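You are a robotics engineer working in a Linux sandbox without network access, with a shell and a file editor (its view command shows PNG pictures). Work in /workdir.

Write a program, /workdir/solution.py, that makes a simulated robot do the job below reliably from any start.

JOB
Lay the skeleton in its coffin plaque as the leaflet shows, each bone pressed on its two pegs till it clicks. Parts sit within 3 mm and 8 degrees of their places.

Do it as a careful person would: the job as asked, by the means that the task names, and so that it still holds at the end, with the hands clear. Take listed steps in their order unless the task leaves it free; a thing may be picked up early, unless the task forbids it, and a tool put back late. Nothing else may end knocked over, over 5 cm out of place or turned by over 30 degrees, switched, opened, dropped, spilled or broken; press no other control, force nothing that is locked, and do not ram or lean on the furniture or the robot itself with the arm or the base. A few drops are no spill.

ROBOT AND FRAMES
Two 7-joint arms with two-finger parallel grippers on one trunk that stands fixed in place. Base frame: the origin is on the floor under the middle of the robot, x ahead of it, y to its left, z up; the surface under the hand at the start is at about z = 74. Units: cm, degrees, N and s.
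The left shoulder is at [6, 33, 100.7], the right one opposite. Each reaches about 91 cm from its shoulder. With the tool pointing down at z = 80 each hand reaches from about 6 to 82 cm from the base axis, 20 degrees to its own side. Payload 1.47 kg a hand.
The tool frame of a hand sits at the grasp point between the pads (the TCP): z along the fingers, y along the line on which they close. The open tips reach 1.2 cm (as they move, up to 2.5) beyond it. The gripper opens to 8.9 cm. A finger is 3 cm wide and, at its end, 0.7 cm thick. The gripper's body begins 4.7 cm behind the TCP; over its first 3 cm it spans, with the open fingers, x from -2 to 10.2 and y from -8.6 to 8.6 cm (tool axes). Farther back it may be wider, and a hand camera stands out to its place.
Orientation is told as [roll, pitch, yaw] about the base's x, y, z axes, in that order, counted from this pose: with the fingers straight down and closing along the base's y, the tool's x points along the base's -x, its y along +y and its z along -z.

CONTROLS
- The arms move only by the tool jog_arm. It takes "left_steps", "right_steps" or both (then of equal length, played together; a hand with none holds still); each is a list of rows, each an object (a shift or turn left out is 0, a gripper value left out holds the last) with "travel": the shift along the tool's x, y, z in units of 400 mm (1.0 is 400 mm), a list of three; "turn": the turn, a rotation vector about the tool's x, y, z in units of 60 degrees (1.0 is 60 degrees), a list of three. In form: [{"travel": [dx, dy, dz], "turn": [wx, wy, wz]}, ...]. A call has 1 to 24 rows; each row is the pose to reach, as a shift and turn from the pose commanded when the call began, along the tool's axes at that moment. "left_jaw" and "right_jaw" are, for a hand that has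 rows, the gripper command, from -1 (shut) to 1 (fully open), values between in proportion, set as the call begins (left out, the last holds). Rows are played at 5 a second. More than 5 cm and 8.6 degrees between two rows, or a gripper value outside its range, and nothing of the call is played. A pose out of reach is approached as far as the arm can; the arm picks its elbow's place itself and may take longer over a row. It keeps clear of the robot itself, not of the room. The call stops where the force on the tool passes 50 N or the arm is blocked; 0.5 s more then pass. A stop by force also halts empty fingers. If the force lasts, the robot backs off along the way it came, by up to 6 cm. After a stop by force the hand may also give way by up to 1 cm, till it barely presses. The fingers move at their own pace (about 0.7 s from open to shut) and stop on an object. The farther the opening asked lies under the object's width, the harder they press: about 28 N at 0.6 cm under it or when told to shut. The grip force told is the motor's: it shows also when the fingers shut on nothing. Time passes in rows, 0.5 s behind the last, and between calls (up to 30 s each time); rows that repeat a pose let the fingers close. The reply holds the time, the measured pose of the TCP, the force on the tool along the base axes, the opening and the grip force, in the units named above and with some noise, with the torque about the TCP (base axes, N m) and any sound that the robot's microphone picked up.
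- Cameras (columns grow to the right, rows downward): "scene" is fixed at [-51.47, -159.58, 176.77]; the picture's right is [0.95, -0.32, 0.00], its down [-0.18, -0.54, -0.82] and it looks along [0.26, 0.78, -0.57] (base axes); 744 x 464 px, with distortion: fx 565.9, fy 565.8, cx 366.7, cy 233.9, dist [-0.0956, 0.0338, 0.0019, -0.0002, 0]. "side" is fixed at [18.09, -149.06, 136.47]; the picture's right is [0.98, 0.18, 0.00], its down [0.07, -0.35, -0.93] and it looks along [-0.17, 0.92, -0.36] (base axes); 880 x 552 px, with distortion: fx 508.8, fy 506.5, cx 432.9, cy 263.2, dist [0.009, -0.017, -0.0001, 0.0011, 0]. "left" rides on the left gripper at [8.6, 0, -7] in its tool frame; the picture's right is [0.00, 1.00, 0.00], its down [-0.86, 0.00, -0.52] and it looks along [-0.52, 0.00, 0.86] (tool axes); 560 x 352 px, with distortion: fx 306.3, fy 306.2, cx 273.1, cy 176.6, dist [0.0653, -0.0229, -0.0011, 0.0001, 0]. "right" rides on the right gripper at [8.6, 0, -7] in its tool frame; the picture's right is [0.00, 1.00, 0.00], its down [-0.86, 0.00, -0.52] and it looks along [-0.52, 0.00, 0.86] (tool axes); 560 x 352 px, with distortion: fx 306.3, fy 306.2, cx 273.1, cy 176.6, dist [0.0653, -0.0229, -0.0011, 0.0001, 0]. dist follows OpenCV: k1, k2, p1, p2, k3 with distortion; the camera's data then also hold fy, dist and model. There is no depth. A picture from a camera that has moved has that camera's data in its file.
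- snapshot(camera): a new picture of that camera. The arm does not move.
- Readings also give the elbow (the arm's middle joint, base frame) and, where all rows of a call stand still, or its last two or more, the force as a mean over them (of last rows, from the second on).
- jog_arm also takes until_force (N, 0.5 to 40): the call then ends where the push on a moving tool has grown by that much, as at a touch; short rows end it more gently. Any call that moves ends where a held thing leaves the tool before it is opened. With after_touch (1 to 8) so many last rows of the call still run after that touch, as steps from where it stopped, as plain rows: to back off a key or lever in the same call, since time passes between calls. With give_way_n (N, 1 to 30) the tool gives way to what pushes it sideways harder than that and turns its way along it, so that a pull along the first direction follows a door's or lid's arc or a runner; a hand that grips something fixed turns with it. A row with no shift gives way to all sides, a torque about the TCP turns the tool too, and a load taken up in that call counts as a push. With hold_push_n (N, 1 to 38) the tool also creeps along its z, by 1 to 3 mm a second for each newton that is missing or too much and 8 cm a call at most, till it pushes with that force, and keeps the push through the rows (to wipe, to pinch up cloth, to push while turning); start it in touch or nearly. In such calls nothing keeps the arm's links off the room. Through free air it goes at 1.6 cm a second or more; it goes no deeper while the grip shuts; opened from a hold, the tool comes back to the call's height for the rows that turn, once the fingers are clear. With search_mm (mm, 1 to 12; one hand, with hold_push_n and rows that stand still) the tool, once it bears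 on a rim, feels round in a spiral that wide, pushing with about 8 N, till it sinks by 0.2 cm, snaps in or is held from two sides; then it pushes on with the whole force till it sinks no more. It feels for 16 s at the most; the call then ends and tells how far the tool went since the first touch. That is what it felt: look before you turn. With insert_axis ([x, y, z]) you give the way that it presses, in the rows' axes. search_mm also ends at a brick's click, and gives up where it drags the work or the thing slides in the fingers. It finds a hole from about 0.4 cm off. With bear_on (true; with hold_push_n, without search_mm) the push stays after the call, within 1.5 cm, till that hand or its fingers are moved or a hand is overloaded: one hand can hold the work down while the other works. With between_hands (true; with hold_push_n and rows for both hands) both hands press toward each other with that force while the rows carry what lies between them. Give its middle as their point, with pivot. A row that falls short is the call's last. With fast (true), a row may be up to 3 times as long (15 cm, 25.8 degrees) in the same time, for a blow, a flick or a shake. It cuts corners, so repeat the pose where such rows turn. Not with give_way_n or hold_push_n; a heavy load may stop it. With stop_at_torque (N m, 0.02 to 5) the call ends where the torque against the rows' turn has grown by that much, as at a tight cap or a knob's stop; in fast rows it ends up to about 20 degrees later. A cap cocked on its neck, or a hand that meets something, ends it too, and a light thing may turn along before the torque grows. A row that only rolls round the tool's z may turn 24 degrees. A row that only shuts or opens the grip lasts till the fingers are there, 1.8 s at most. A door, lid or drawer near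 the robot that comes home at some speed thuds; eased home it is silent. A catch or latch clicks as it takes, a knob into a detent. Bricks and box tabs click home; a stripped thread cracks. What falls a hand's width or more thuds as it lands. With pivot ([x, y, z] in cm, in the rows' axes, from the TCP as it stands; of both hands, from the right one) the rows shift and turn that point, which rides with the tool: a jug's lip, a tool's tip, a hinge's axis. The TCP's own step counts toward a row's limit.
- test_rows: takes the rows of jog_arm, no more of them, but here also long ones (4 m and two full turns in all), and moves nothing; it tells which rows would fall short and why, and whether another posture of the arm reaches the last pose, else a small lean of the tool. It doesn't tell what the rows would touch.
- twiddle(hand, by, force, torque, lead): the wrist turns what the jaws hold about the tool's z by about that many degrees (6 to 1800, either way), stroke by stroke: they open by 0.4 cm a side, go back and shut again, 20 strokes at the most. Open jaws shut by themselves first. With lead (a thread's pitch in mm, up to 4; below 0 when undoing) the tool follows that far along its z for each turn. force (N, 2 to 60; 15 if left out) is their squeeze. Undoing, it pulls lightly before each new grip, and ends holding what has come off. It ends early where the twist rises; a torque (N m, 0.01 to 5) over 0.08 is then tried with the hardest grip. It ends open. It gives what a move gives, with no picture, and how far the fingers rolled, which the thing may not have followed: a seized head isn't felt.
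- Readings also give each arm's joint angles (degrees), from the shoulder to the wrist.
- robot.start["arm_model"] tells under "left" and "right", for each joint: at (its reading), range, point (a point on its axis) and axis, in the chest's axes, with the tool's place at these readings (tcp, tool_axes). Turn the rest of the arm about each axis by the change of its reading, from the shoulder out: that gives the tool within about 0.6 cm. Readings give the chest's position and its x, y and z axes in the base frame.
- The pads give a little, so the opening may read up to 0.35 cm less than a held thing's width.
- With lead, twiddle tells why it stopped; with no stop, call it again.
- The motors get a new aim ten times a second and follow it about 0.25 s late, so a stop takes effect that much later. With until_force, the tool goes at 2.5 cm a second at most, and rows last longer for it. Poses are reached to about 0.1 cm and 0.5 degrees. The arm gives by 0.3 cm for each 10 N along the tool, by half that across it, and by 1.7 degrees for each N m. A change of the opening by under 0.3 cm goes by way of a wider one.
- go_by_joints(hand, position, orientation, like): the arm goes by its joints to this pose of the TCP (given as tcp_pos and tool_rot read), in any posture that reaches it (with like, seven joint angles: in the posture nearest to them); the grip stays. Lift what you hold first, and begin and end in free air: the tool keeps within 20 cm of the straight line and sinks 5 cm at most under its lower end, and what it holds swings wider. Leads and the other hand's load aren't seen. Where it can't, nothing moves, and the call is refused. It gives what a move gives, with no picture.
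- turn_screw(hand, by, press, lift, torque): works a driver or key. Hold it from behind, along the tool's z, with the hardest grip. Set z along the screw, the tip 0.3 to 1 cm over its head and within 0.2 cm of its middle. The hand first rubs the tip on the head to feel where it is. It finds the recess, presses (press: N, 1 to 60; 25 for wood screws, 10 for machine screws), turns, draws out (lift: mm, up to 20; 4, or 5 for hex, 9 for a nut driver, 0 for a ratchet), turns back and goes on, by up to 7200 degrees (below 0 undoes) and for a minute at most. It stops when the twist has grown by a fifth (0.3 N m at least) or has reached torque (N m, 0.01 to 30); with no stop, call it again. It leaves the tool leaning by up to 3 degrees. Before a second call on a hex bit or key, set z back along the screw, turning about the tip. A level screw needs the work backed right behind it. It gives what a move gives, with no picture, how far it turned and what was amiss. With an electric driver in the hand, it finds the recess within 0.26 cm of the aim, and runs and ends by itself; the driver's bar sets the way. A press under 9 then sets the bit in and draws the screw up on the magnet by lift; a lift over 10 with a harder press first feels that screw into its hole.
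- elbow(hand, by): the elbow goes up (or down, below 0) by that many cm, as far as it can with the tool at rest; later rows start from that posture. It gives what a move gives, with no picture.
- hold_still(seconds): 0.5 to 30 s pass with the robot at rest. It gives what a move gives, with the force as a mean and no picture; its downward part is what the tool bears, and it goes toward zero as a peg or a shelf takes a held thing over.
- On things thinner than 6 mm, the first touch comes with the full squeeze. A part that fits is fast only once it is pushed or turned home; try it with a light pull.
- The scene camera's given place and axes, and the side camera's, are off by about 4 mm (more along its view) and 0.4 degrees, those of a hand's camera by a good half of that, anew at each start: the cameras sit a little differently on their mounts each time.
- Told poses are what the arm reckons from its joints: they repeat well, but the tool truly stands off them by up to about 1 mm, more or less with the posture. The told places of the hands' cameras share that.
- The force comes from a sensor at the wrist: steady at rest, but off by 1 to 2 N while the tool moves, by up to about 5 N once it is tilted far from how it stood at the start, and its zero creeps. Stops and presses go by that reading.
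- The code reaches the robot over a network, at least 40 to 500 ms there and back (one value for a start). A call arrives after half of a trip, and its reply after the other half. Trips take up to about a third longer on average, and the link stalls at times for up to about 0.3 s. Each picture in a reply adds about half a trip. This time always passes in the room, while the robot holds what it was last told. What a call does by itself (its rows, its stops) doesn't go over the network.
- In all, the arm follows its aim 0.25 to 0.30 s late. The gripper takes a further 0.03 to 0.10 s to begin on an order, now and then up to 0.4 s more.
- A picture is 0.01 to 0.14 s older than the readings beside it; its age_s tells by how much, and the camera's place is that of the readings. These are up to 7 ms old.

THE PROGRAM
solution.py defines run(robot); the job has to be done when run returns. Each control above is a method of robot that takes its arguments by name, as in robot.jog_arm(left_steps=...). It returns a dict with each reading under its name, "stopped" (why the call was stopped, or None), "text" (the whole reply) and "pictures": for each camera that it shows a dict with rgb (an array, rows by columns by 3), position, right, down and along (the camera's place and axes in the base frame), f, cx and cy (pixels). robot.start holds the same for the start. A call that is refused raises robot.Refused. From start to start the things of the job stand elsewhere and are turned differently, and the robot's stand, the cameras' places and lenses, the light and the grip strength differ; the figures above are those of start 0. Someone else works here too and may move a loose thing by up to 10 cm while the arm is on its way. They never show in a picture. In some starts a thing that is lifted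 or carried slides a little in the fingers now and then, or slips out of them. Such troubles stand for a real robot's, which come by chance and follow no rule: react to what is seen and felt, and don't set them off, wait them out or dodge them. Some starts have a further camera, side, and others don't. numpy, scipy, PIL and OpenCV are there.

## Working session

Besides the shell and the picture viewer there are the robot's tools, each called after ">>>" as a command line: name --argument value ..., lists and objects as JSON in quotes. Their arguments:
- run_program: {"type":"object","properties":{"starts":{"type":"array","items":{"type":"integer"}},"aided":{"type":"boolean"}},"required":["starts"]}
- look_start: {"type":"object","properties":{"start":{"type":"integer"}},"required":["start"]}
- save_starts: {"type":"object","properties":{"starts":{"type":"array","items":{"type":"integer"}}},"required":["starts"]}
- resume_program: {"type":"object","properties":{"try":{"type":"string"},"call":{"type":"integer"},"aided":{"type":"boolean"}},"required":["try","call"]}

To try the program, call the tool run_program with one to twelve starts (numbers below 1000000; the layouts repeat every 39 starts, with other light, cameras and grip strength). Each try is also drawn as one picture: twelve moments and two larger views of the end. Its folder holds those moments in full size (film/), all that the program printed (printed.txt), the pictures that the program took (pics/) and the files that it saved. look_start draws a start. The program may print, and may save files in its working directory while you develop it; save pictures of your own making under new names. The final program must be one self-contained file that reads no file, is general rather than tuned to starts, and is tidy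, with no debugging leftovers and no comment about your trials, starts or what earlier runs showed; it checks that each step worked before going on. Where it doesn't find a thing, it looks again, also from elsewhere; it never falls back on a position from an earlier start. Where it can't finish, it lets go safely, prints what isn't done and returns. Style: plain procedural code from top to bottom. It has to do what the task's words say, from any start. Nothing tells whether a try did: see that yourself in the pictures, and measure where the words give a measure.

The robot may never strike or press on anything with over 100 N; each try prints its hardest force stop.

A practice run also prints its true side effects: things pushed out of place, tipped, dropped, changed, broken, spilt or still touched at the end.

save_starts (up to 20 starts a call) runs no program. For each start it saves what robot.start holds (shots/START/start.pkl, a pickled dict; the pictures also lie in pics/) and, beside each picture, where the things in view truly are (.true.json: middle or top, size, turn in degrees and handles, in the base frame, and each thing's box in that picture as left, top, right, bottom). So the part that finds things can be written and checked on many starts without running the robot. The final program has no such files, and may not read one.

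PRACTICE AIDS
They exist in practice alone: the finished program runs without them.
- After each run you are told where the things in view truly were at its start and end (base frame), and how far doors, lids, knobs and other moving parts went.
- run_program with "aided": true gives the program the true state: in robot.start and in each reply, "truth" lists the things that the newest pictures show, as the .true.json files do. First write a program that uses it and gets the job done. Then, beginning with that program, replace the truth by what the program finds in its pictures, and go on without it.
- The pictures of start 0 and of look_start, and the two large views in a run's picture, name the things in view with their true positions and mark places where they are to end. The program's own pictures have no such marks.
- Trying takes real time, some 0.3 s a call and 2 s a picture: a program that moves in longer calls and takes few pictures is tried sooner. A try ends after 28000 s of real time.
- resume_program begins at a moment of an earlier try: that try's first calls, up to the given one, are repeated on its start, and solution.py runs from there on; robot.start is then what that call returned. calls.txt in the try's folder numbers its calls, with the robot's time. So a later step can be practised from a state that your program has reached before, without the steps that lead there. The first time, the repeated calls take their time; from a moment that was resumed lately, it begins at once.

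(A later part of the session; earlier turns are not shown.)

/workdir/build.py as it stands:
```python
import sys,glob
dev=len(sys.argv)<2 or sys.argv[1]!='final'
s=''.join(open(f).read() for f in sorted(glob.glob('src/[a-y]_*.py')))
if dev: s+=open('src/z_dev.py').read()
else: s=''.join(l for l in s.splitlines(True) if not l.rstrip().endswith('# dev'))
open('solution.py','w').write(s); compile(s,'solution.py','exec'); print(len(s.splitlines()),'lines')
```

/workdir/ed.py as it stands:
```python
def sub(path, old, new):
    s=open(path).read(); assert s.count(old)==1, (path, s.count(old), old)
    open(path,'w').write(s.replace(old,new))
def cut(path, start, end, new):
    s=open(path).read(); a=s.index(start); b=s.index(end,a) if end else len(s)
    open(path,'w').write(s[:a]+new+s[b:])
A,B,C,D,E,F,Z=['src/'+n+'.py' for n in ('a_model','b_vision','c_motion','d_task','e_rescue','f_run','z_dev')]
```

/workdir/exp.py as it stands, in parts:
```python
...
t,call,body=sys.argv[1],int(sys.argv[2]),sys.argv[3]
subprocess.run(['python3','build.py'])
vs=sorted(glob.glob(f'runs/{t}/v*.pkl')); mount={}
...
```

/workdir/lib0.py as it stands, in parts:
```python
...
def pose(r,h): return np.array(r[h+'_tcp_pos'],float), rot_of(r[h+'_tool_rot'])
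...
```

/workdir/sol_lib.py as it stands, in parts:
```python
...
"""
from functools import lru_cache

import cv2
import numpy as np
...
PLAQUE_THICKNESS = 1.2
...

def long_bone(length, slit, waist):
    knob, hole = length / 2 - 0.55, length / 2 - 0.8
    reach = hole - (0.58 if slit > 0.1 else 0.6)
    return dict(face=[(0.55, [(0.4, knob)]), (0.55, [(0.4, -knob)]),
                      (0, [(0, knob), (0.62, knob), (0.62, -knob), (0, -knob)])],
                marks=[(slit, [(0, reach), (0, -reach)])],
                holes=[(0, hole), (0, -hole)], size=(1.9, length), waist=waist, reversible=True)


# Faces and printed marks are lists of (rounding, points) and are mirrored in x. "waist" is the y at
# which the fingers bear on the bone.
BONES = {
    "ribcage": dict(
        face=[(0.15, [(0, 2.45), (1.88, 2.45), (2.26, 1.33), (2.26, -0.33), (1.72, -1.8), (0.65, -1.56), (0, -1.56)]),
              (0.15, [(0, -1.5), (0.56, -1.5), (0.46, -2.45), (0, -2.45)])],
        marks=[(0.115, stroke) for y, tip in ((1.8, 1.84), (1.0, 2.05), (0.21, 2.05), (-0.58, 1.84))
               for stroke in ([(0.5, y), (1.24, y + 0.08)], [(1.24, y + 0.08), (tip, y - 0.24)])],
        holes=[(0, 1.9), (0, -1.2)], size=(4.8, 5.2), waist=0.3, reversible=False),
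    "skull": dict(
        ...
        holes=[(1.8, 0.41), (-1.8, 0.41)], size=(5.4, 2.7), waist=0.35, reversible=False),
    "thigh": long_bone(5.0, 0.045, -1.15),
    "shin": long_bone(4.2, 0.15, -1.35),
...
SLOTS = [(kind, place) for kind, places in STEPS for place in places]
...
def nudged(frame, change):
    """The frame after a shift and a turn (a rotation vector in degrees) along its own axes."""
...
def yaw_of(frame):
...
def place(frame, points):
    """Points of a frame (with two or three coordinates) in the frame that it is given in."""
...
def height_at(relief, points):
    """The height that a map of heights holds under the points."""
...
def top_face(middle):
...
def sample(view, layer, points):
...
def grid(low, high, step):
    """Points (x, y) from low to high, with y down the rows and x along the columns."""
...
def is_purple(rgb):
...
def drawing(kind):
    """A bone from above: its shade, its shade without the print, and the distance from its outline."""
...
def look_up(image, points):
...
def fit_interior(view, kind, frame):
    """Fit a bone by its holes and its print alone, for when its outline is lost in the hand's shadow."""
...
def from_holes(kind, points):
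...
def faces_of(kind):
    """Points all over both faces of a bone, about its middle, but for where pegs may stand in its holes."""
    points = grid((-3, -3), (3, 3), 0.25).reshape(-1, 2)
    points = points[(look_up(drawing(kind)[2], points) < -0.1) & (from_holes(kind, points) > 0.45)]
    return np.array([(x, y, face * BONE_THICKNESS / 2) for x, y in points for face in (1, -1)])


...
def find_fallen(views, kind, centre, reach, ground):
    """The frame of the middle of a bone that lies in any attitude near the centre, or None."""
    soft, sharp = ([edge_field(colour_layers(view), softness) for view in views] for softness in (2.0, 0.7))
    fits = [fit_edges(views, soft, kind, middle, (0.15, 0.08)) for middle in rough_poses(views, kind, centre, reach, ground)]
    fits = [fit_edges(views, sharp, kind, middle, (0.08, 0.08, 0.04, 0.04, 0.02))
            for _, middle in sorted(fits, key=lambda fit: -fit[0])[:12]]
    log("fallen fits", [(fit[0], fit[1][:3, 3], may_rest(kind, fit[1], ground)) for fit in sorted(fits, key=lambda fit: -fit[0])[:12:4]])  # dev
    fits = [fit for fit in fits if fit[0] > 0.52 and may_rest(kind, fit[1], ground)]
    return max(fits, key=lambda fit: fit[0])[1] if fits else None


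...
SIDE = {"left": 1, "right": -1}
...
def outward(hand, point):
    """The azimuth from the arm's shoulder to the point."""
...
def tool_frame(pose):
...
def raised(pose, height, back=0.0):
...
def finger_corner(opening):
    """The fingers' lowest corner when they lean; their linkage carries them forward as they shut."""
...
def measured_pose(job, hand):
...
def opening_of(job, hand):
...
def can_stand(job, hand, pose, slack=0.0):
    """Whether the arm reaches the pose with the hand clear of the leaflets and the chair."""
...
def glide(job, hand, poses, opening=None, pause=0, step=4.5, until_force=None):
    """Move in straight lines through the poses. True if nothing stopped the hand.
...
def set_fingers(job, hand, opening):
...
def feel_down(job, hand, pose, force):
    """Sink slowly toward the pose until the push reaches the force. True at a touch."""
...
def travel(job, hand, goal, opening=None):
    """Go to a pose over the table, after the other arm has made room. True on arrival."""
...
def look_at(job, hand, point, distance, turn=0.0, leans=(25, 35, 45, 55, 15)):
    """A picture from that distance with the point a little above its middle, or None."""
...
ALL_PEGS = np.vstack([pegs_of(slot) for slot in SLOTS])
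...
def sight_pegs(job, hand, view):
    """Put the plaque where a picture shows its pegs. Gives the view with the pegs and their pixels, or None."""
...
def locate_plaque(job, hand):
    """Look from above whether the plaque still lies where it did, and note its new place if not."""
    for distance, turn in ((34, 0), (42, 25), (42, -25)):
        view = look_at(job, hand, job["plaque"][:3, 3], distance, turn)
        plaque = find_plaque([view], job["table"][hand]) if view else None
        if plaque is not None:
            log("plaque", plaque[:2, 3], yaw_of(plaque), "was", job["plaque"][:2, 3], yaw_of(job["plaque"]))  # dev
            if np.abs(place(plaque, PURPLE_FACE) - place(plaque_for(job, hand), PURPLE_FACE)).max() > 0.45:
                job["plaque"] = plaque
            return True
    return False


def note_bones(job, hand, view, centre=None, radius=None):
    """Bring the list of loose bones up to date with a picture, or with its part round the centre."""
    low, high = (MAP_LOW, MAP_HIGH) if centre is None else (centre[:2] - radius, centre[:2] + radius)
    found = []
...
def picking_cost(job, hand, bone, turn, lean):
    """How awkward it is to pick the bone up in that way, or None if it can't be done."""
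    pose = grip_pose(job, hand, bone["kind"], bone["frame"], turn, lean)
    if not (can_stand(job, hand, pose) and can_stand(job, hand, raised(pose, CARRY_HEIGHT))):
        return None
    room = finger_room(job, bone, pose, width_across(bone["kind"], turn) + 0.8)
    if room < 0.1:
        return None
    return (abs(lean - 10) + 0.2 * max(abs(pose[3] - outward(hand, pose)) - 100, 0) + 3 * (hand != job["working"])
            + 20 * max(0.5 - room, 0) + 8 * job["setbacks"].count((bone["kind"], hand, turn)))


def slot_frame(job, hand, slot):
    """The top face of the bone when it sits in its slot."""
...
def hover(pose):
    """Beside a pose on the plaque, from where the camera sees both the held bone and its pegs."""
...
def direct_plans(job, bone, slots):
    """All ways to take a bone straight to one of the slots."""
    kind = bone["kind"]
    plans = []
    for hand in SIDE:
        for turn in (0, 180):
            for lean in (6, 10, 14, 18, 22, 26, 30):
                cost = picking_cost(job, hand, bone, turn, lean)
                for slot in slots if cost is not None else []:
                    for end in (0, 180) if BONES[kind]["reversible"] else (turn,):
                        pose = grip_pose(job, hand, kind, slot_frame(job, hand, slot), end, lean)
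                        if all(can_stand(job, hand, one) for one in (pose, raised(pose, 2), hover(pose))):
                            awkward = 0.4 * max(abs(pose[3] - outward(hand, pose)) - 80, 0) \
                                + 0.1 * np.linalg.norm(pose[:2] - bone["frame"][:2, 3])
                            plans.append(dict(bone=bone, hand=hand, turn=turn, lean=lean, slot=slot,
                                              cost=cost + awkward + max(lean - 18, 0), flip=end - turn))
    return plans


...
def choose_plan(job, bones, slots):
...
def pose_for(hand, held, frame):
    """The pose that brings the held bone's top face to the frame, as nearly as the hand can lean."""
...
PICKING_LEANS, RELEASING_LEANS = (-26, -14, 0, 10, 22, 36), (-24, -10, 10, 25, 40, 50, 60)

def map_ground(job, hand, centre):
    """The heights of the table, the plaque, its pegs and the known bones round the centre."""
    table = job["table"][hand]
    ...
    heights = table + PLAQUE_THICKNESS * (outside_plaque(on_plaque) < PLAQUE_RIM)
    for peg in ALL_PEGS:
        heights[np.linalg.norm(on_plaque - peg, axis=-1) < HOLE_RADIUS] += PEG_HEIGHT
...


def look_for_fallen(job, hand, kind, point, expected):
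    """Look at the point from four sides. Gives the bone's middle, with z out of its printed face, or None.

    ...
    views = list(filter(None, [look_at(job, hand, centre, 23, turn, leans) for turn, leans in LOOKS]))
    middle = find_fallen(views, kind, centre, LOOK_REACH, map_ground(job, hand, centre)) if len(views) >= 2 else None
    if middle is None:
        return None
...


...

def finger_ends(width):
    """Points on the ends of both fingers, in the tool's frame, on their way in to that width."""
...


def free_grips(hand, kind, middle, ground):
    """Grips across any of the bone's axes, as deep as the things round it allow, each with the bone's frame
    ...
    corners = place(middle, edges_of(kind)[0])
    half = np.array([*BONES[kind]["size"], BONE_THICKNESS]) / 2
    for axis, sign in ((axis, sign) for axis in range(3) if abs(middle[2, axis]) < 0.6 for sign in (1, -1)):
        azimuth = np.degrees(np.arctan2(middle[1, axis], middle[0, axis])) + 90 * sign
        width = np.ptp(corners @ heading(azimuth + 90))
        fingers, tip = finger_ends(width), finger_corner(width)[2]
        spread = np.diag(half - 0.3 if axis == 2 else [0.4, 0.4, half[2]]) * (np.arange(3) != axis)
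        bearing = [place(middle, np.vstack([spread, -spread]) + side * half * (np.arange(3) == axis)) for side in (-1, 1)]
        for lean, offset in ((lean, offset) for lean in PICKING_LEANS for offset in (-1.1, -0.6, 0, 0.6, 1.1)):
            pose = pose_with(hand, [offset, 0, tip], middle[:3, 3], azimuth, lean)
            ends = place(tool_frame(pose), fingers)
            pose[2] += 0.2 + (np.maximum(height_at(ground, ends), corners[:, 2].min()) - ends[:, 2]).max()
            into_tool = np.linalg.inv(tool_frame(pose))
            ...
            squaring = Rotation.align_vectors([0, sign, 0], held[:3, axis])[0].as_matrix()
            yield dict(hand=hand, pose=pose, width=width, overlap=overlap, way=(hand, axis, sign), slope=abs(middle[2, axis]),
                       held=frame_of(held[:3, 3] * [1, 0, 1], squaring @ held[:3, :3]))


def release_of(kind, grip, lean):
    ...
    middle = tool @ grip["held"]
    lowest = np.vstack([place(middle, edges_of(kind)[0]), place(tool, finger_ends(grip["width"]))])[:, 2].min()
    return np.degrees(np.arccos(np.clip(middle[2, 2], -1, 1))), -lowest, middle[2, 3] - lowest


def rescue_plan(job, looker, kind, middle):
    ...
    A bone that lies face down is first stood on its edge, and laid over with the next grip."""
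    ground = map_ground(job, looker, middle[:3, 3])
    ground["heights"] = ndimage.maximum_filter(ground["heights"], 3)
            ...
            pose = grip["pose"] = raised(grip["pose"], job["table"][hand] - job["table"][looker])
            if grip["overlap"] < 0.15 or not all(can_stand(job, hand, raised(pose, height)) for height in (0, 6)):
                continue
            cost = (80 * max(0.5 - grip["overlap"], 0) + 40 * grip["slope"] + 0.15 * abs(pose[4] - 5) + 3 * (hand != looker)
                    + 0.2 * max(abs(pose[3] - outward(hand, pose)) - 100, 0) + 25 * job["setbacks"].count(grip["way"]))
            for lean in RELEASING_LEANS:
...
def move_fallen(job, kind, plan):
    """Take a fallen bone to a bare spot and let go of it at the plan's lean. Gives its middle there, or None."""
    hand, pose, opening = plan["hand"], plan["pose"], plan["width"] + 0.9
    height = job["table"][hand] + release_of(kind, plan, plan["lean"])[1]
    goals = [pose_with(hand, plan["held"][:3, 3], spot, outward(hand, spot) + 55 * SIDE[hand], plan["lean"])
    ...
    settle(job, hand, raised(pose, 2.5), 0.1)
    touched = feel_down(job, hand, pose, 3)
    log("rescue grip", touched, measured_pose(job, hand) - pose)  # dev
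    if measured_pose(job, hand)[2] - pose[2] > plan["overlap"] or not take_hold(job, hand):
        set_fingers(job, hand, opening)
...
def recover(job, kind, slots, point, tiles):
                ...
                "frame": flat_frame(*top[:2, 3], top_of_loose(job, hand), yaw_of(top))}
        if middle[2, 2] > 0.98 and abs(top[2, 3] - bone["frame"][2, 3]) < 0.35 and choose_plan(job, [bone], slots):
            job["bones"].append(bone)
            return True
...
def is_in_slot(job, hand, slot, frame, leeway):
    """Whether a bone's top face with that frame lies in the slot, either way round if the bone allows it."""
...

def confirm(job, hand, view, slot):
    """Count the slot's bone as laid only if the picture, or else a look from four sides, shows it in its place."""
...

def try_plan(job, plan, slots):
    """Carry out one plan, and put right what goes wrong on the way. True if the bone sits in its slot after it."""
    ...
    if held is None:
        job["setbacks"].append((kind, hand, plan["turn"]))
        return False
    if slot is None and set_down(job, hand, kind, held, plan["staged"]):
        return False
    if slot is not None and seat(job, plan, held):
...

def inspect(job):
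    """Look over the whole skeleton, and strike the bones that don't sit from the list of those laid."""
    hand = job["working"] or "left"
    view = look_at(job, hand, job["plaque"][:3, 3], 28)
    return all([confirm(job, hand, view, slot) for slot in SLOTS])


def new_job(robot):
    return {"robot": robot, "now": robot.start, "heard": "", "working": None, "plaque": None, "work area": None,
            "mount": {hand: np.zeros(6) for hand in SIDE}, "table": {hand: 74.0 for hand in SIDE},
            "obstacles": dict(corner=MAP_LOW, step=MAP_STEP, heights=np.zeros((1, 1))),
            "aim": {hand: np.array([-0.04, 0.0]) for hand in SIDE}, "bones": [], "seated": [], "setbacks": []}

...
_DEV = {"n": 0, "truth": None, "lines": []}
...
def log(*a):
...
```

```bash
cd /workdir && grep -h "SLID" -B3 -A6 runs/015_start9/log.txt | cut -c1-200; for sn in "21 72 82" "21 220 228" "33 198 207" "9 428 436"; do set -- $sn; echo == $1; awk -v a=$2 -v b=$3 '{n=$1+0; if(n>=a&&n<=b) print}' runs/015_start$1/trace.txt | sed 's/q=\[[^]]*\]//' | cut -c1-220; done
```

```text
#289 touch True 74.02
#293 gripped upper arm like 0.84 moved [-0.03, -0.11] 0.14 w 1.88 true [[0.11,0.03,0.18,-1,1]]
#296 hover upper arm like 0.83 moved [-0.0, 0.14] 0.01 w 1.84 true [[0.15,-0.21,0.19,0,3]]
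#296 SLID
#304 PLAN upper arm hand=right turn=0 lean=10 slot=[upper arm,[5.30,5.70]] cost=2.12 flip=0 [40.0, -12.0] t 669.20
#306 close look upper arm 0.91 [40.13, -11.93] -89.64 was [40.0, -12.0] print 0.87
#308 touch True 74.03
#312 gripped upper arm like 0.88 moved [-0.03, -0.11] -0.14 w 1.88 true [[0.18,-0.15,0.18,0,0]]
#315 hover upper arm like 0.84 moved [-0.0, 0.11] 0.18 w 1.84 true [[0.08,-0.14,0.16,0,2]]
#315 SLID
#323 PLAN upper arm hand=right turn=0 lean=10 slot=[upper arm,[5.30,5.70]] cost=2.12 flip=0 [40.0, -12.0] t 705.20
#325 close look upper arm 0.90 [40.18, -11.96] -89.25 was [40.0, -12.0] print 0.93
#327 touch True 74.03
#331 gripped upper arm like 0.87 moved [-0.03, -0.06] -0.41 w 1.88 true [[0.18,-0.14,0.18,0,0]]
#334 hover upper arm like 0.88 moved [-0.0, 0.0] 0.79 w 1.88 true [[0.13,-0.22,0.17,-1,0]]
#334 pegs 9 [0.01, 0.02] 0.03 [54.95, -0.34] -89.91
== 21
72 jog_arm t=168.8 l [56.64, -14.36, 78.1] [0.1, 10.0, 141.1] w=5.39 F=[-0.2, 0.0, 0.4]   
73 jog_arm t=172.1 l [56.67, -14.25, 76.45] [0.1, 10.0, 141.1] w=5.39 F=[-0.2, 0.0, 0.1]  stopped in row 13 (left hand): the force on the tool changed by as much as was asked; the commanded pose now lies on the row's lin
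74 jog_arm t=172.9 l [56.67, -14.22, 76.85] [0.1, 10.0, 141.6] w=5.39 F=[-0.3, 0.1, 0.4]   
75 jog_arm t=174.7 l [56.69, -14.27, 76.85] [-0.1, 9.8, 141.6] w=4.2 F=[0.0, 0.1, 0.6]   
76 jog_arm t=176.0 l [56.69, -14.27, 76.84] [-0.1, 9.8, 141.6] w=4.2 F=[-0.2, 0.4, 0.4]   
78 jog_arm t=177.7 l [56.62, -14.32, 81.73] [-0.1, 10.1, 141.4] w=4.2 F=[-0.3, 0.1, 0.2]   
79 jog_arm t=180.0 l [62.42, 14.84, 81.56] [0.3, 9.7, -179.8] w=3.74 F=[-0.4, 0.1, 0.3]  stopped in row 9 (left hand): the held thing left the tool; the commanded pose is now the measured one 
80 jog_arm t=181.2 l [62.41, 14.76, 81.55] [0.3, 9.7, 179.8] w=0.0 F=[-0.2, 0.5, 0.3]   
81 jog_arm t=183.2 l [51.18, 16.28, 97.93] [-0.4, 25.0, 159.7] w=0.0 F=[-0.1, 0.0, 0.2]   
== 21
220 jog_arm t=464.8 l [41.51, -2.48, 76.7] [0.0, 10.0, 112.4] w=3.04 F=[-0.4, 0.3, 0.7]  stopped in row 13 (left hand): the force on the tool changed by as much as was asked; the commanded pose now lies on the row's line
221 jog_arm t=465.6 l [41.57, -2.55, 77.03] [-0.1, 10.0, 112.4] w=3.04 F=[-0.2, 0.2, 0.0]   
222 jog_arm t=466.9 l [41.58, -2.56, 77.04] [0.4, 9.9, 112.5] w=1.85 F=[-0.2, 0.4, 0.4]   
223 jog_arm t=468.1 l [41.56, -2.55, 77.04] [-0.1, 10.0, 112.4] w=1.85 F=[-0.5, 0.4, 0.3]   
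225 jog_arm t=469.5 l [41.51, -2.44, 81.7] [0.0, 10.0, 112.4] w=1.85 F=[-0.1, 0.3, -0.1]   
226 jog_arm t=472.2 l [42.79, 11.96, 81.81] [0.2, 10.1, 175.8] w=1.44 F=[-0.2, 0.8, 0.6]  stopped in row 11 (left hand): the held thing left the tool; the commanded pose is now the measured one 
227 jog_arm t=473.5 l [42.78, 11.97, 81.82] [0.3, 10.1, 175.8] w=0.0 F=[-0.4, 0.3, 0.2]   
228 jog_arm t=475.5 l [51.16, 16.32, 97.99] [-0.4, 24.8, 160.1] w=0.0 F=[-0.2, 0.3, 0.5]   
== 33
199 jog_arm t=408.7 l [48.61, 31.47, 78.15] [0.0, 9.8, -109.2] w=3.16 F=[-0.6, 0.1, -0.2]   
200 jog_arm t=411.8 l [48.62, 31.46, 76.68] [0.0, 9.8, -109.2] w=3.16 F=[-0.3, 0.1, -0.1]  stopped in row 12 (left hand): the force on the tool changed by as much as was asked; the commanded pose now lies on the row's li
201 jog_arm t=412.7 l [48.69, 31.46, 77.0] [0.3, 10.2, -109.1] w=3.16 F=[-0.2, 0.0, -0.3]   
202 jog_arm t=414.1 l [48.72, 31.43, 77.0] [-0.1, 10.5, -109.2] w=1.83 F=[-0.3, 0.2, -0.4]   
203 jog_arm t=415.4 l [48.72, 31.43, 77.0] [-0.1, 10.5, -109.2] w=1.83 F=[-0.2, 0.2, -0.5]   
205 jog_arm t=417.2 l [48.62, 31.41, 81.79] [0.0, 9.8, -109.3] w=1.36 F=[-0.3, 0.6, -0.4]   
206 jog_arm t=418.7 l [48.63, 31.42, 81.77] [0.0, 9.8, -109.3] w=0.0 F=[-0.5, 0.0, -0.5]   
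207 jog_arm t=422.5 l [52.29, 15.24, 98.01] [0.3, 25.1, 159.0] w=0.0 F=[-0.2, 0.3, -0.8]   
== 9
428 jog_arm t=925.5 l [61.98, 21.03, 76.74] [-0.2, 10.0, -58.5] w=3.36 F=[-0.5, -0.1, 0.7]  stopped in row 13 (left hand): the force on the tool changed by as much as was asked; the commanded pose now lies on the row's l
429 jog_arm t=926.7 l [61.88, 21.17, 77.03] [-0.2, 10.0, -58.5] w=3.36 F=[-0.3, 0.2, 0.2]   
430 jog_arm t=928.4 l [61.89, 21.16, 77.08] [0.5, 10.0, -58.4] w=2.2 F=[-0.3, 0.2, 1.3]   
431 jog_arm t=930.1 l [61.93, 21.12, 77.06] [-0.2, 9.9, -58.5] w=2.2 F=[0.0, -0.3, 2.2]   
433 jog_arm t=932.5 l [61.95, 21.17, 81.79] [-0.2, 10.0, -58.5] w=2.2 F=[0.0, 0.1, 0.0]   
434 jog_arm t=937.5 l [48.96, 4.73, 81.86] [-0.3, 10.3, 179.6] w=1.84 F=[0.4, -1.0, -0.3]  stopped in row 19 (left hand): the held thing left the tool; the commanded pose is now the measured one 
435 jog_arm t=939.2 l [48.98, 4.72, 81.89] [-0.3, 10.3, 179.6] w=0.0 F=[0.2, -1.0, -0.3]   
436 jog_arm t=941.6 l [51.26, 2.19, 97.96] [0.3, 25.3, 145.5] w=0.0 F=[0.4, -1.6, -0.2]   
```

```bash
cd /workdir && cat > v/e10.py <<'EOF'
import sys; sys.path.insert(0,'/workdir')
from ed import *
# preferred lean per bone
sub(A,'def long_bone(length, slit, waist):','def long_bone(length, slit, waist, lean=10):')
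sub(A,'size=(1.9, length), waist=waist, reversible=True)','size=(1.9, length), waist=waist, lean=lean, reversible=True)')
s=open(A).read().replace(', reversible=False)',', lean=10, reversible=False)'); open(A,'w').write(s)
sub(A,'long_bone(5.0, 0.045, -1.15)','long_bone(5.0, 0.045, -1.15, lean=22)')
sub(A,'''"waist" is the y at
# which the fingers bear on the bone.''','''"waist" is the y at
# which the fingers bear on the bone, and "lean" suits them best: upright, they wedge between a thigh's knobs.''')
sub(D,'return (abs(lean - 10) + 0.2 * max(abs(pose[3] - outward(hand, pose)) - 100, 0) + 3 * (hand != job["working"])\n            + 20 * max(0.5 - room, 0) + 8 * job["setbacks"].count((bone["kind"], hand, turn)))',
      'return (abs(lean - BONES[bone["kind"]]["lean"]) + 0.2 * max(abs(pose[3] - outward(hand, pose)) - 100, 0)\n            + 3 * (hand != job["working"]) + 20 * max(0.5 - room, 0) + 8 * job["setbacks"].count((bone["kind"], hand, turn)))')
sub(D,'for lean in (6, 10, 14, 18, 22, 26, 30):','for lean in range(BONES[kind]["lean"] - 4, 47, 4):')
sub(D,'cost=cost + awkward + max(lean - 18, 0), flip','cost=cost + awkward + max(lean - 22, 0), flip')
# plaque by its pegs after it was found by its outline
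sub(D,'''                job["plaque"] = plaque
            return True
    return False


def note_bones''','''                job["plaque"] = plaque
            sight_pegs(job, hand, view)
            log("  by pegs", job["plaque"][:2, 3], yaw_of(job["plaque"]))  # dev
            return True
    return False


def note_bones''')
# ground with or without pegs
sub(E,'''def map_ground(job, hand, centre):
    """The heights of the table, the plaque, its pegs and the known bones round the centre."""''','''def map_ground(job, hand, centre, pegs):
    """The heights of the table, the plaque, the given pegs and the known bones round the centre."""''')
sub(E,'for peg in ALL_PEGS:','for peg in pegs:')
sub(E,'map_ground(job, hand, centre)) if len(views) >= 2 else None\n    if middle is None:','map_ground(job, hand, centre, [])) if len(views) >= 2 else None\n    if middle is None or height_at(job["obstacles"], middle[:3, 3]) > 4:')
sub(E,'ground = map_ground(job, looker, middle[:3, 3])','ground = map_ground(job, looker, middle[:3, 3], ALL_PEGS)')
sub(B,'fit[0] > 0.52 and may_rest','fit[0] > 0.8 - 0.07 * len(views) and may_rest')
sub(B,'''    """Points all over both faces of a bone, about its middle, but for where pegs may stand in its holes."""
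    points = grid((-3, -3), (3, 3), 0.25).reshape(-1, 2)
    points = points[(look_up(drawing(kind)[2], points) < -0.1) & (from_holes(kind, points) > 0.45)]
''','''    """Points all over both faces of a bone, about its middle, but for round its holes."""
    points = grid((-3, -3), (3, 3), 0.25).reshape(-1, 2)
    points = points[(look_up(drawing(kind)[2], points) < -0.1) & (from_holes(kind, points) > 0.45)]
''')
# recover ends once the bone has been moved and lies well
sub(E,'''        if middle[2, 2] > 0.98 and abs(top[2, 3] - bone["frame"][2, 3]) < 0.35 and choose_plan(job, [bone], slots):
''','''        lies_flat = middle[2, 2] > 0.98 and abs(top[2, 3] - bone["frame"][2, 3]) < 0.35
        if lies_flat and (expected is not None or choose_plan(job, [bone], slots)):
''')
cut(F,'def confirm(','def try_plan(','''def seems_seated(job, hand, view, slot):
    """Whether the picture shows the slot's bone, face up and in its place."""
    kind, wanted = slot[0], slot_frame(job, hand, slot)
    frame, likeness = fit_interior(view, kind, wanted)
    purple = is_purple(sample(view, view["rgb"], place(wanted, faces_of(kind)[None, :, :2]))).mean()
    log("sits", kind, likeness > 0.5 and purple < 0.5 and is_in_slot(job, hand, slot, frame, 0.3), likeness, purple, (np.linalg.inv(wanted) @ frame)[:2, 3])  # dev
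    return likeness > 0.5 and purple < 0.5 and is_in_slot(job, hand, slot, frame, 0.3)


def confirm(job, hand, view, slot):
    """Count the slot's bone as laid only if the picture, or else a better look, shows it in its place."""
    job["seated"] = [other for other in job["seated"] if other != slot]
    sits = view and seems_seated(job, hand, view, slot)
    if not sits:
        locate_plaque(job, hand)
        wanted = slot_frame(job, hand, slot)
        view = look_at(job, hand, wanted[:3, 3], 18)
        sits = view and seems_seated(job, hand, view, slot)
        middle = None if sits else look_for_fallen(job, hand, slot[0], wanted[:3, 3], wanted)
        sits = sits or middle is not None and is_in_slot(job, hand, slot, top_face(middle), 0.6)
    if sits:
        job["seated"].append(slot)
    return sits


''')
cut(F,'def inspect(','def new_job(','''def inspect(job):
    """Look over the skeleton's upper and lower half, and strike the bones that don't sit from those laid."""
    hand = job["working"] or "left"
    for half in (1, -1):
        view = look_at(job, hand, place(job["plaque"], [0, 6 * half - 1.5, PLAQUE_THICKNESS]), 23)
        for slot in SLOTS:
            if (slot[1][1] + 2) * half > 0:
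                confirm(job, hand, view, slot)
    return len(job["seated"]) == len(SLOTS)


''')
# cramped grips
cut(E,'def finger_ends(','def free_grips(','''def finger_ends(width, play):
    """Points on the ends of both fingers, in the tool's frame, on their way in by that play to that width."""
    rim = [(x, 0) for x in np.linspace(-1.5, 1.5, 11)] + [(x, z) for x in (-1.5, 1.5) for z in (-0.5, -1.0, -1.5)]
    return np.array([(x, side * y, finger_corner(width)[2] + z) for side in (-1, 1)
                     for y in width / 2 + np.linspace(0, 0.75 + play, 5) for x, z in rim])


''')
sub(E,'fingers, tip = finger_ends(width), finger_corner(width)[2]','tip = finger_corner(width)[2]')
sub(E,'for lean, offset in ((lean, offset) for lean in PICKING_LEANS for offset in (-1.1, -0.6, 0, 0.6, 1.1)):','for lean, offset, play in product(PICKING_LEANS, (-1.1, -0.6, 0, 0.6, 1.1), (0.45, 0.22)):')
sub(E,'for axis, sign in ((axis, sign) for axis in range(3) if abs(middle[2, axis]) < 0.6 for sign in (1, -1)):','for axis, sign in product(np.flatnonzero(np.abs(middle[2, :3]) < 0.6), (1, -1)):')
sub(E,'ends = place(tool_frame(pose), fingers)','ends = place(tool_frame(pose), finger_ends(width, play))')
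sub(E,'pose[2] += 0.2 + (np.maximum','pose[2] += 0.12 + (np.maximum')
sub(E,'yield dict(hand=hand, pose=pose, width=width, overlap=overlap, way=(hand, axis, sign), slope=abs(middle[2, axis]),\n                       held=','yield dict(hand=hand, pose=pose, width=width, play=play, overlap=overlap, way=(hand, axis, sign),\n                       slope=abs(middle[2, axis]), held=')
sub(E,'finger_ends(grip["width"]))])','finger_ends(grip["width"], 0))])')
sub(E,'if grip["overlap"] < 0.15 or','if grip["overlap"] < 0.1 or')
sub(E,'''            cost = (80 * max(0.5 - grip["overlap"], 0) + 40 * grip["slope"] + 0.15 * abs(pose[4] - 5) + 3 * (hand != looker)
                    + 0.2 * max(abs(pose[3] - outward(hand, pose)) - 100, 0) + 25 * job["setbacks"].count(grip["way"]))''','''            cost = (80 * max(0.6 - grip["overlap"], 0) - 30 * grip["play"] + 40 * grip["slope"] + 0.15 * abs(pose[4] - 5)
                    + 3 * (hand != looker) + 0.2 * max(abs(pose[3] - outward(hand, pose)) - 100, 0)
                    + 25 * job["setbacks"].count(grip["way"]))''')
sub(E,'plan["width"] + 0.9\n    height','plan["width"] + 2 * plan["play"]\n    height')
sub(E,'''    touched = feel_down(job, hand, pose, 3)
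    log("rescue grip", touched, measured_pose(job, hand) - pose)  # dev
''','''    if feel_down(job, hand, pose, 3):
        log("rescue touch", measured_pose(job, hand) - pose)  # dev
        glide(job, hand, [raised(measured_pose(job, hand), 0.12)])
''')
sub(A,'from functools import lru_cache\n','from functools import lru_cache\nfrom itertools import product\n')
sub(F,'''        job["setbacks"].append((kind, hand, plan["turn"]))
        return False
''','''        job["setbacks"].append((kind, hand, plan["turn"]))
        return False
    dev_drop(job, plan, held)  # dev
''')
open(Z,'a').write('''
DROPS=0
def dev_drop(job,plan,held):
    if not DROPS or plan["slot"] is None: return
    if "rng" not in _DEV:
        _DEV["rng"]=np.random.default_rng(int(abs(job["robot"].start["left_tcp_pos"][0]*100))+DROPS); _DEV["todo"]=set(_DEV["rng"].choice(15,4,replace=False).tolist())
    rng=_DEV["rng"]; k=len(job["seated"]); hand=plan["hand"]
    if k not in _DEV["todo"]: return
    _DEV["todo"].discard(k)
    goal=hover(pose_for(hand,held,nudged(slot_frame(job,hand,plan["slot"]),[0,0,0,0,0,plan["flip"]]))); here=measured_pose(job,hand)
    for _ in range(50):
        f=1-rng.uniform(0,12)/np.linalg.norm((goal-here)[:2]); pose=here+(goal-here)*f
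        pose[4]=rng.choice([plan["lean"],plan["lean"],-25,55]); pose[2]+=0 if pose[4]==plan["lean"] else 1.0
        if pose[4]==55: pose[3]=outward(hand,pose)+55*SIDE[hand]
        if can_stand(job,hand,pose): break
    else: return
    if not travel(job,hand,pose): return
    set_fingers(job,hand,opening_of(job,hand)+0.8); set_fingers(job,hand,0)
    log("DROP",plan["bone"]["kind"],k,pose)
''')
s=open('build.py').read().replace("if dev: s+=open('src/z_dev.py').read()","if dev: s+=open('src/z_dev.py').read().replace('DROPS=0','DROPS='+(sys.argv[1] if len(sys.argv)>1 else '0'))")
open('build.py','w').write(s)
EOF
python3 v/e10.py && python3 build.py && cp solution.py sol_lib.py && cat evres.py
```

```text
1731 lines
from dsheet import *
import os,time
cache=pickle.load(open('evres.pkl','rb')) if os.path.exists('evres.pkl') else {}
for d in [d for d in drops() if d['truth'] and d['truth']['centre'][2]<80]:
    vs=[d['v'][i] for i in (0,3,4,5) if d['v'][i]]; t=d['truth']; hand=vs[0]['hand']; table=vs[0]['table']; kind=d['kind']
    job=new_job(type("R",(),{"start":0})); job.update(plaque=d['plaque'],table={h:table for h in SIDE},seated=d['seated'],bones=[b for b in d['bones'] if not b.get('dropped')],working=hand)
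    c=np.array([*d['point'][:2],table+1.5])
    if d['f'] not in cache:
        m=find_fallen(vs,kind,c,8,map_ground(job,hand,c))
        cache[d['f']]=None if m is None else max((m,nudged(m,[0,0,0,0,180,0])),key=lambda f:print_vote(vs,kind,f)); pickle.dump(cache,open('evres.pkl','wb'))
    m=cache[d['f']]
    if m is None: print(d['f'],kind,'not found'); continue
    t0=time.time(); p=rescue_plan(job,hand,kind,m)
    print(d['f'][:-4],kind,'err %.2f z %.1f tilt %d/%d'%(np.linalg.norm(m[:3,3]-t['centre']),m[2,3],np.degrees(np.arccos(m[2,2])),t['tilt']),
      p and '%s lean %d>%d tilt %d overlap %.2f slope %.2f height %.2f cost %d'%(p['way'],p['pose'][4],p['lean'],p['tilt'],p['overlap'],p['slope'],release_of(kind,p,p['lean'])[2],p['cost']),flush=True)
```

```bash
cd /workdir && cat > v/e11.py <<'EOF'
import sys; sys.path.insert(0,'/workdir')
from ed import *
sub(A,'long_bone(5.0, 0.045, -1.15, lean=22)','long_bone(5.0, 0.045, -0.65, lean=22)')
sub(D,'''    return (abs(lean - BONES[bone["kind"]]["lean"]) + 0.2 * max(abs(pose[3] - outward(hand, pose)) - 100, 0)
''','''    steeper = lean - BONES[bone["kind"]]["lean"]
    return (max(steeper, -2.5 * steeper) + 0.2 * max(abs(pose[3] - outward(hand, pose)) - 100, 0)
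''')
EOF
python3 v/e11.py && python3 build.py && cp solution.py sol_lib.py && sed -i 's/map_ground(job,hand,c))/map_ground(job,hand,c,[]))/' evres.py && rm evres.pkl && time python3 evres.py; time python3 evalplan.py | tail -45
```

```text
1732 lines
start16/d0165 shin err 0.05 z 76.9 tilt 0/0 ('right', np.int64(0), -1) lean 10>10 tilt 0 overlap 0.66 slope 0.00 height 0.58 cost -5
start16/d0225 upper arm err 0.19 z 75.9 tilt 1/0 ('left', np.int64(0), -1) lean 10>10 tilt 0 overlap 0.27 slope 0.03 height 0.58 cost 21
start16/d0282 forearm err 0.11 z 74.6 tilt 1/0 ('right', np.int64(1), -1) lean 10>10 tilt 1 overlap 0.65 slope 0.01 height 0.57 cost -5
start16/d0312 upper arm err 0.08 z 74.9 tilt 89/90 ('right', np.int64(1), 1) lean -14>60 tilt 15 overlap 0.69 slope 0.01 height 0.87 cost 7
start18/d0153 shin err 0.09 z 76.9 tilt 0/0 ('right', np.int64(1), -1) lean 10>10 tilt 0 overlap 0.81 slope 0.00 height 0.55 cost -6
start18/d0219 forearm err 0.10 z 76.3 tilt 39/39 ('right', np.int64(1), -1) lean 10>-24 tilt 5 overlap 0.62 slope 0.00 height 0.63 cost -1
start18/d0249 hand err 0.13 z 76.3 tilt 89/90 ('right', np.int64(2), -1) lean 0>10 tilt 90 overlap 0.63 slope 0.01 height 1.15 cost 52
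start18/d0274 forearm err 0.11 z 74.6 tilt 179/180 ('right', np.int64(0), -1) lean -26>60 tilt 94 overlap 0.54 slope 0.00 height 1.82 cost 75
start18/d0299 upper arm err 0.10 z 74.6 tilt 177/180 ('right', np.int64(1), 1) lean -26>60 tilt 91 overlap 0.73 slope 0.01 height 2.27 cost 75
start2/d0120 thigh err 0.17 z 76.1 tilt 14/15 ('right', np.int64(0), 1) lean 0>10 tilt 4 overlap 0.70 slope 0.00 height 0.86 cost -2
start2/d0150 thigh err 0.11 z 76.9 tilt 1/0 ('right', np.int64(1), -1) lean 10>10 tilt 1 overlap 0.67 slope 0.01 height 0.57 cost -5
start2/d0181 shin err 0.03 z 76.3 tilt 135/133 ('right', np.int64(1), 1) lean -26>60 tilt 49 overlap 0.62 slope 0.00 height 1.32 cost 33
start2/d0211 foot err 0.15 z 74.6 tilt 178/180 ('right', np.int64(0), -1) lean -26>60 tilt 94 overlap 0.48 slope 0.01 height 2.25 cost 92
start2/d0241 forearm err 0.09 z 75.2 tilt 157/157 ('left', np.int64(0), 1) lean -26>40 tilt 92 overlap 0.59 slope 0.09 height 1.56 cost 69
start2/d0268 hand err 0.11 z 74.6 tilt 1/0 ('left', np.int64(1), 1) lean 10>10 tilt 1 overlap 0.65 slope 0.00 height 0.58 cost -5
start6/d0178 shin err 0.08 z 74.9 tilt 87/90 ('right', np.int64(1), -1) lean 36>-24 tilt 27 overlap 0.57 slope 0.01 height 1.00 cost 16
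start6/d0286 hand err 0.16 z 74.6 tilt 0/0 ('right', np.int64(0), -1) lean 10>10 tilt 0 overlap 0.65 slope 0.00 height 0.57 cost -5
start7/d0210 shin err 0.13 z 76.3 tilt 36/37 ('left', np.int64(1), 1) lean 10>-24 tilt 2 overlap 0.67 slope 0.00 height 0.59 cost -2
start7/d0241 hand err 0.16 z 75.2 tilt 88/90 ('left', np.int64(1), -1) lean -26>50 tilt 12 overlap 0.71 slope 0.11 height 1.74 cost 21
start7/d0273 forearm err 0.32 z 75.8 tilt 178/180 ('right', np.int64(1), -1) lean -26>60 tilt 95 overlap 0.69 slope 0.00 height 2.27 cost 76
start7/d0310 forearm err 0.37 z 75.7 tilt 89/90 ('right', np.int64(2), -1) lean 10>-10 tilt 90 overlap 0.72 slope 0.01 height 1.11 cost 54
start9/d0208 foot err 0.25 z 74.6 tilt 1/0 ('right', np.int64(0), -1) lean 10>10 tilt 1 overlap 0.68 slope 0.00 height 0.59 cost -5
start9/d0243 foot err 0.21 z 75.8 tilt 178/180 ('left', np.int64(0), 1) lean -26>60 tilt 94 overlap 0.21 slope 0.01 height 1.42 cost 106
start9/d0272 upper arm err 0.12 z 76.2 tilt 88/90 ('right', np.int64(1), -1) lean -14>60 tilt 14 overlap 0.62 slope 0.00 height 0.85 cost 9
start9/d0306 forearm err 0.15 z 76.2 tilt 90/90 ('left', np.int64(2), -1) lean 10>10 tilt 90 overlap 0.76 slope 0.01 height 0.96 cost 50
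start9/d0373 forearm err 0.08 z 74.6 tilt 0/0 ('left', np.int64(1), -1) lean 10>10 tilt 0 overlap 0.65 slope 0.01 height 0.56 cost -5
0 l10 l18 (r16/180) l10 l22 r22 r10 r10 l10 l10 l10 l10 l10 r10 l10 r10 1
1 l14 l14 r22 r22 r22 r10 r10 l10 (r10/180) l10 l10 l10 l10 l10 l10 (l10/180) l10 1
2 r10 r10 r10 r22 r22 r10 r10 r10 l10 l10 r22 r10 l10 l10 (r28/180) l10 1
3 (r10/180) r10 r10 (r10/180) r10 r22 l22 l10 l10 l10 r10 r10 r10 r10 r10 r10 (l34/180) r10 1
4 l10 l10 r10 r22 r22 r10 l10 r10 (l10/180) r10 r10 r10 l10 (r22/90) r10 r10 l10 1
5 l14 r14 r10 r22 r22 r10 r10 r10 r10 r10 r10 r10 r10 r10 (r22/180) r10 0
6 l10 r10 r10 r22 r22 r10 r10 l10 (r10/270) r10 r10 l10 l10 r10 l10 (r10/180) l10 1
7 l10 (l10/180) l18 (r10/180) r10 r22 r30 r10 l10 l10 l10 l10 r10 r10 r10 r10 r14 1
8 (r10/180) l10 (r10/0) l14 r10 r22 r22 r10 r10 r10 l10 l10 l10 l10 l10 l10 r10 1
9 r10 r10 (r10/180) l10 l22 r22 r10 r10 r10 l10 l10 l10 l10 r10 l10 l10 1
10 (r10/0) l14 l26 (r10/180) l10 l22 r22 r10 l10 l10 (l10/180) r10 l10 l18 l10 (r40/90) r10 r10 l10 1
11 l10 (r10/180) l22 r22 r22 (r40/0) r22 r10 l10 l10 l10 l10 l10 l10 r10 r10 l10 1
12 r10 l10 (l10/180) l10 l22 l22 l10 r10 l10 r10r r10 r10 r10 r10 l10 r10 1
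13 l18 (l10/180) l10 (r10/180) l10 l22 l22 l10 l26 (r16/90) r10 (l28/180) r10 r10 l10 l10 r10 r10 l10 1
14 l10 (r10/0) l10 r10 r22 (l22/270) l22 l10 l10 r10 (l10/180) r10 r10 l10 l10 r10 r10 l6 1
15 l34 (r10/0) l22 l10 l22 (r34/90) r22 r10 l10 l10 (l10/180) l10 l10 (l16/270) l10 l10 l10 l10 (l10/180) l10 1
16 l10 (r10/180) l18 r10 r22 l22 l10 r14 r10 (r10/180) r10 r10 l10 l10 r10 r10 r10 1
17 l10 (l10/180) l18 (r10/180) l10 l22 r22 l10 l10 l10 (l10/180) l10 l10 (l40/110) l10 l10 r18 l10 (l16/180) l10 1
18 r10 l26 r10 r22 r22 r10 (l28/270) l10 r10 r10 r10 l14 l10 r10 l10 (r10/180) l10 1
19 l10 (l10/180) l10 r10 r22 r22 r10 l10 l10 r10 r10 l10 l10 FAIL forearm[[85.5, 25.0]] (l10/180) l10 (r10/180) l10 1
20 l10 l10 (r10/270) r10 r22 l22 l10 l10 l10 l10 l10 l10 l10 l10 l10 l10 1
21 l10 l10 r10 r22 r22 r10 l10 r10 (l10/180) r10 l10 (l34/270) l10 l10 l10 l10 l10 1
22 (r10/270) l10 l10 r18 r22 l22 l10 l10 l10 r10 l10 l10 l10 l10 l10 l10 1
23 r10 r22 r10 r22 l22 l10 r10 r10 r10 l10 (r40/160) r10 r10 r10 r10 r10 1
24 (r10/180) l10 (r10/180) l10 l22 l22 r30 r10 l10 l10 l10 l10 l18 l10 r18 l10 (r40/0) r10 1
25 r26 (r10/180) l30 (r16/270) l10 l22 l22 l10 r22 r10 l10 l10 r18 r10 l10 l10 r10 1
26 l10 (r40/90) l10 l10 l22 l22 l10 l10 l10 l10 l10 r10 r10 l10 l10 r10 1
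27 (r10/180) l10 l10 (r40/270) r10 r22 l22 l10 l10 l10 r10 r10 r22 r10 l10 r10 (r52/180) r10 1
28 (r10/180) l10 r18 r14 r22 r22 r10 r10 l10 l10 l10 FAIL upper arm[[84.7, 20.6]] l10 l10 r10 (l22/90) l10 1
29 r10 l10 r10 r22 l22 l10 l10 l10 l10 l10 l10 l10 l10 l10 r10 0
30 r18 l30 l10 l22 r22 r10 r14 r10 r10 r10 l10 r10 l14 r10 l10 0
31 r14 (r22/270) r26 r10 r22 r22 r10 r10 r10 l14 l10 r18 r10 l10 r10 r10 0
32 l10 r10 r10 r22 r22 r10 (l52/90) l10 r10 r10 r10 r10 r10 l10 r10 (l46/180) r10 1
33 l10 r10r r10r l22 (r22/270) r22r r10r l10 l10r r22r r10r r10r r10r r10r l10 l10 1
34 l10 l10 l10 l22 r22 l10 l10 l10 l10 l10 l10 l10 l10 l10 r10 0
35 l10 r14 (r10/180) r10 l22 (r28/90) r22 r10 (l28/90) l10 l10 l6 l10 r10 r10 r10 l10 (r10/180) r10 1
36 l10 l18 (r10/180) l10 l22 r22 r10 r10 l10 l10 l10 l10 l22 r34 l10 l10 1
37 r14 (r10/180) r30 l10 l22 r22 r10 l10 r10 (r10/180) l10 l10 r10 (l10/90) l10 (r46/0) r10 r10 (r10/180) l10 1
38 r14 l10 r10 r22 r22 r10 l10 r10 (l52/90) l10 l10 l10 l10 l10 l10 r10 1
real	3m48.472s
user	3m53.069s
sys	0m12.924s

real	0m30.226s
user	0m30.368s
sys	0m0.092s
```

```bash
cd /workdir && python3 build.py 1
```

```text
1732 lines
```

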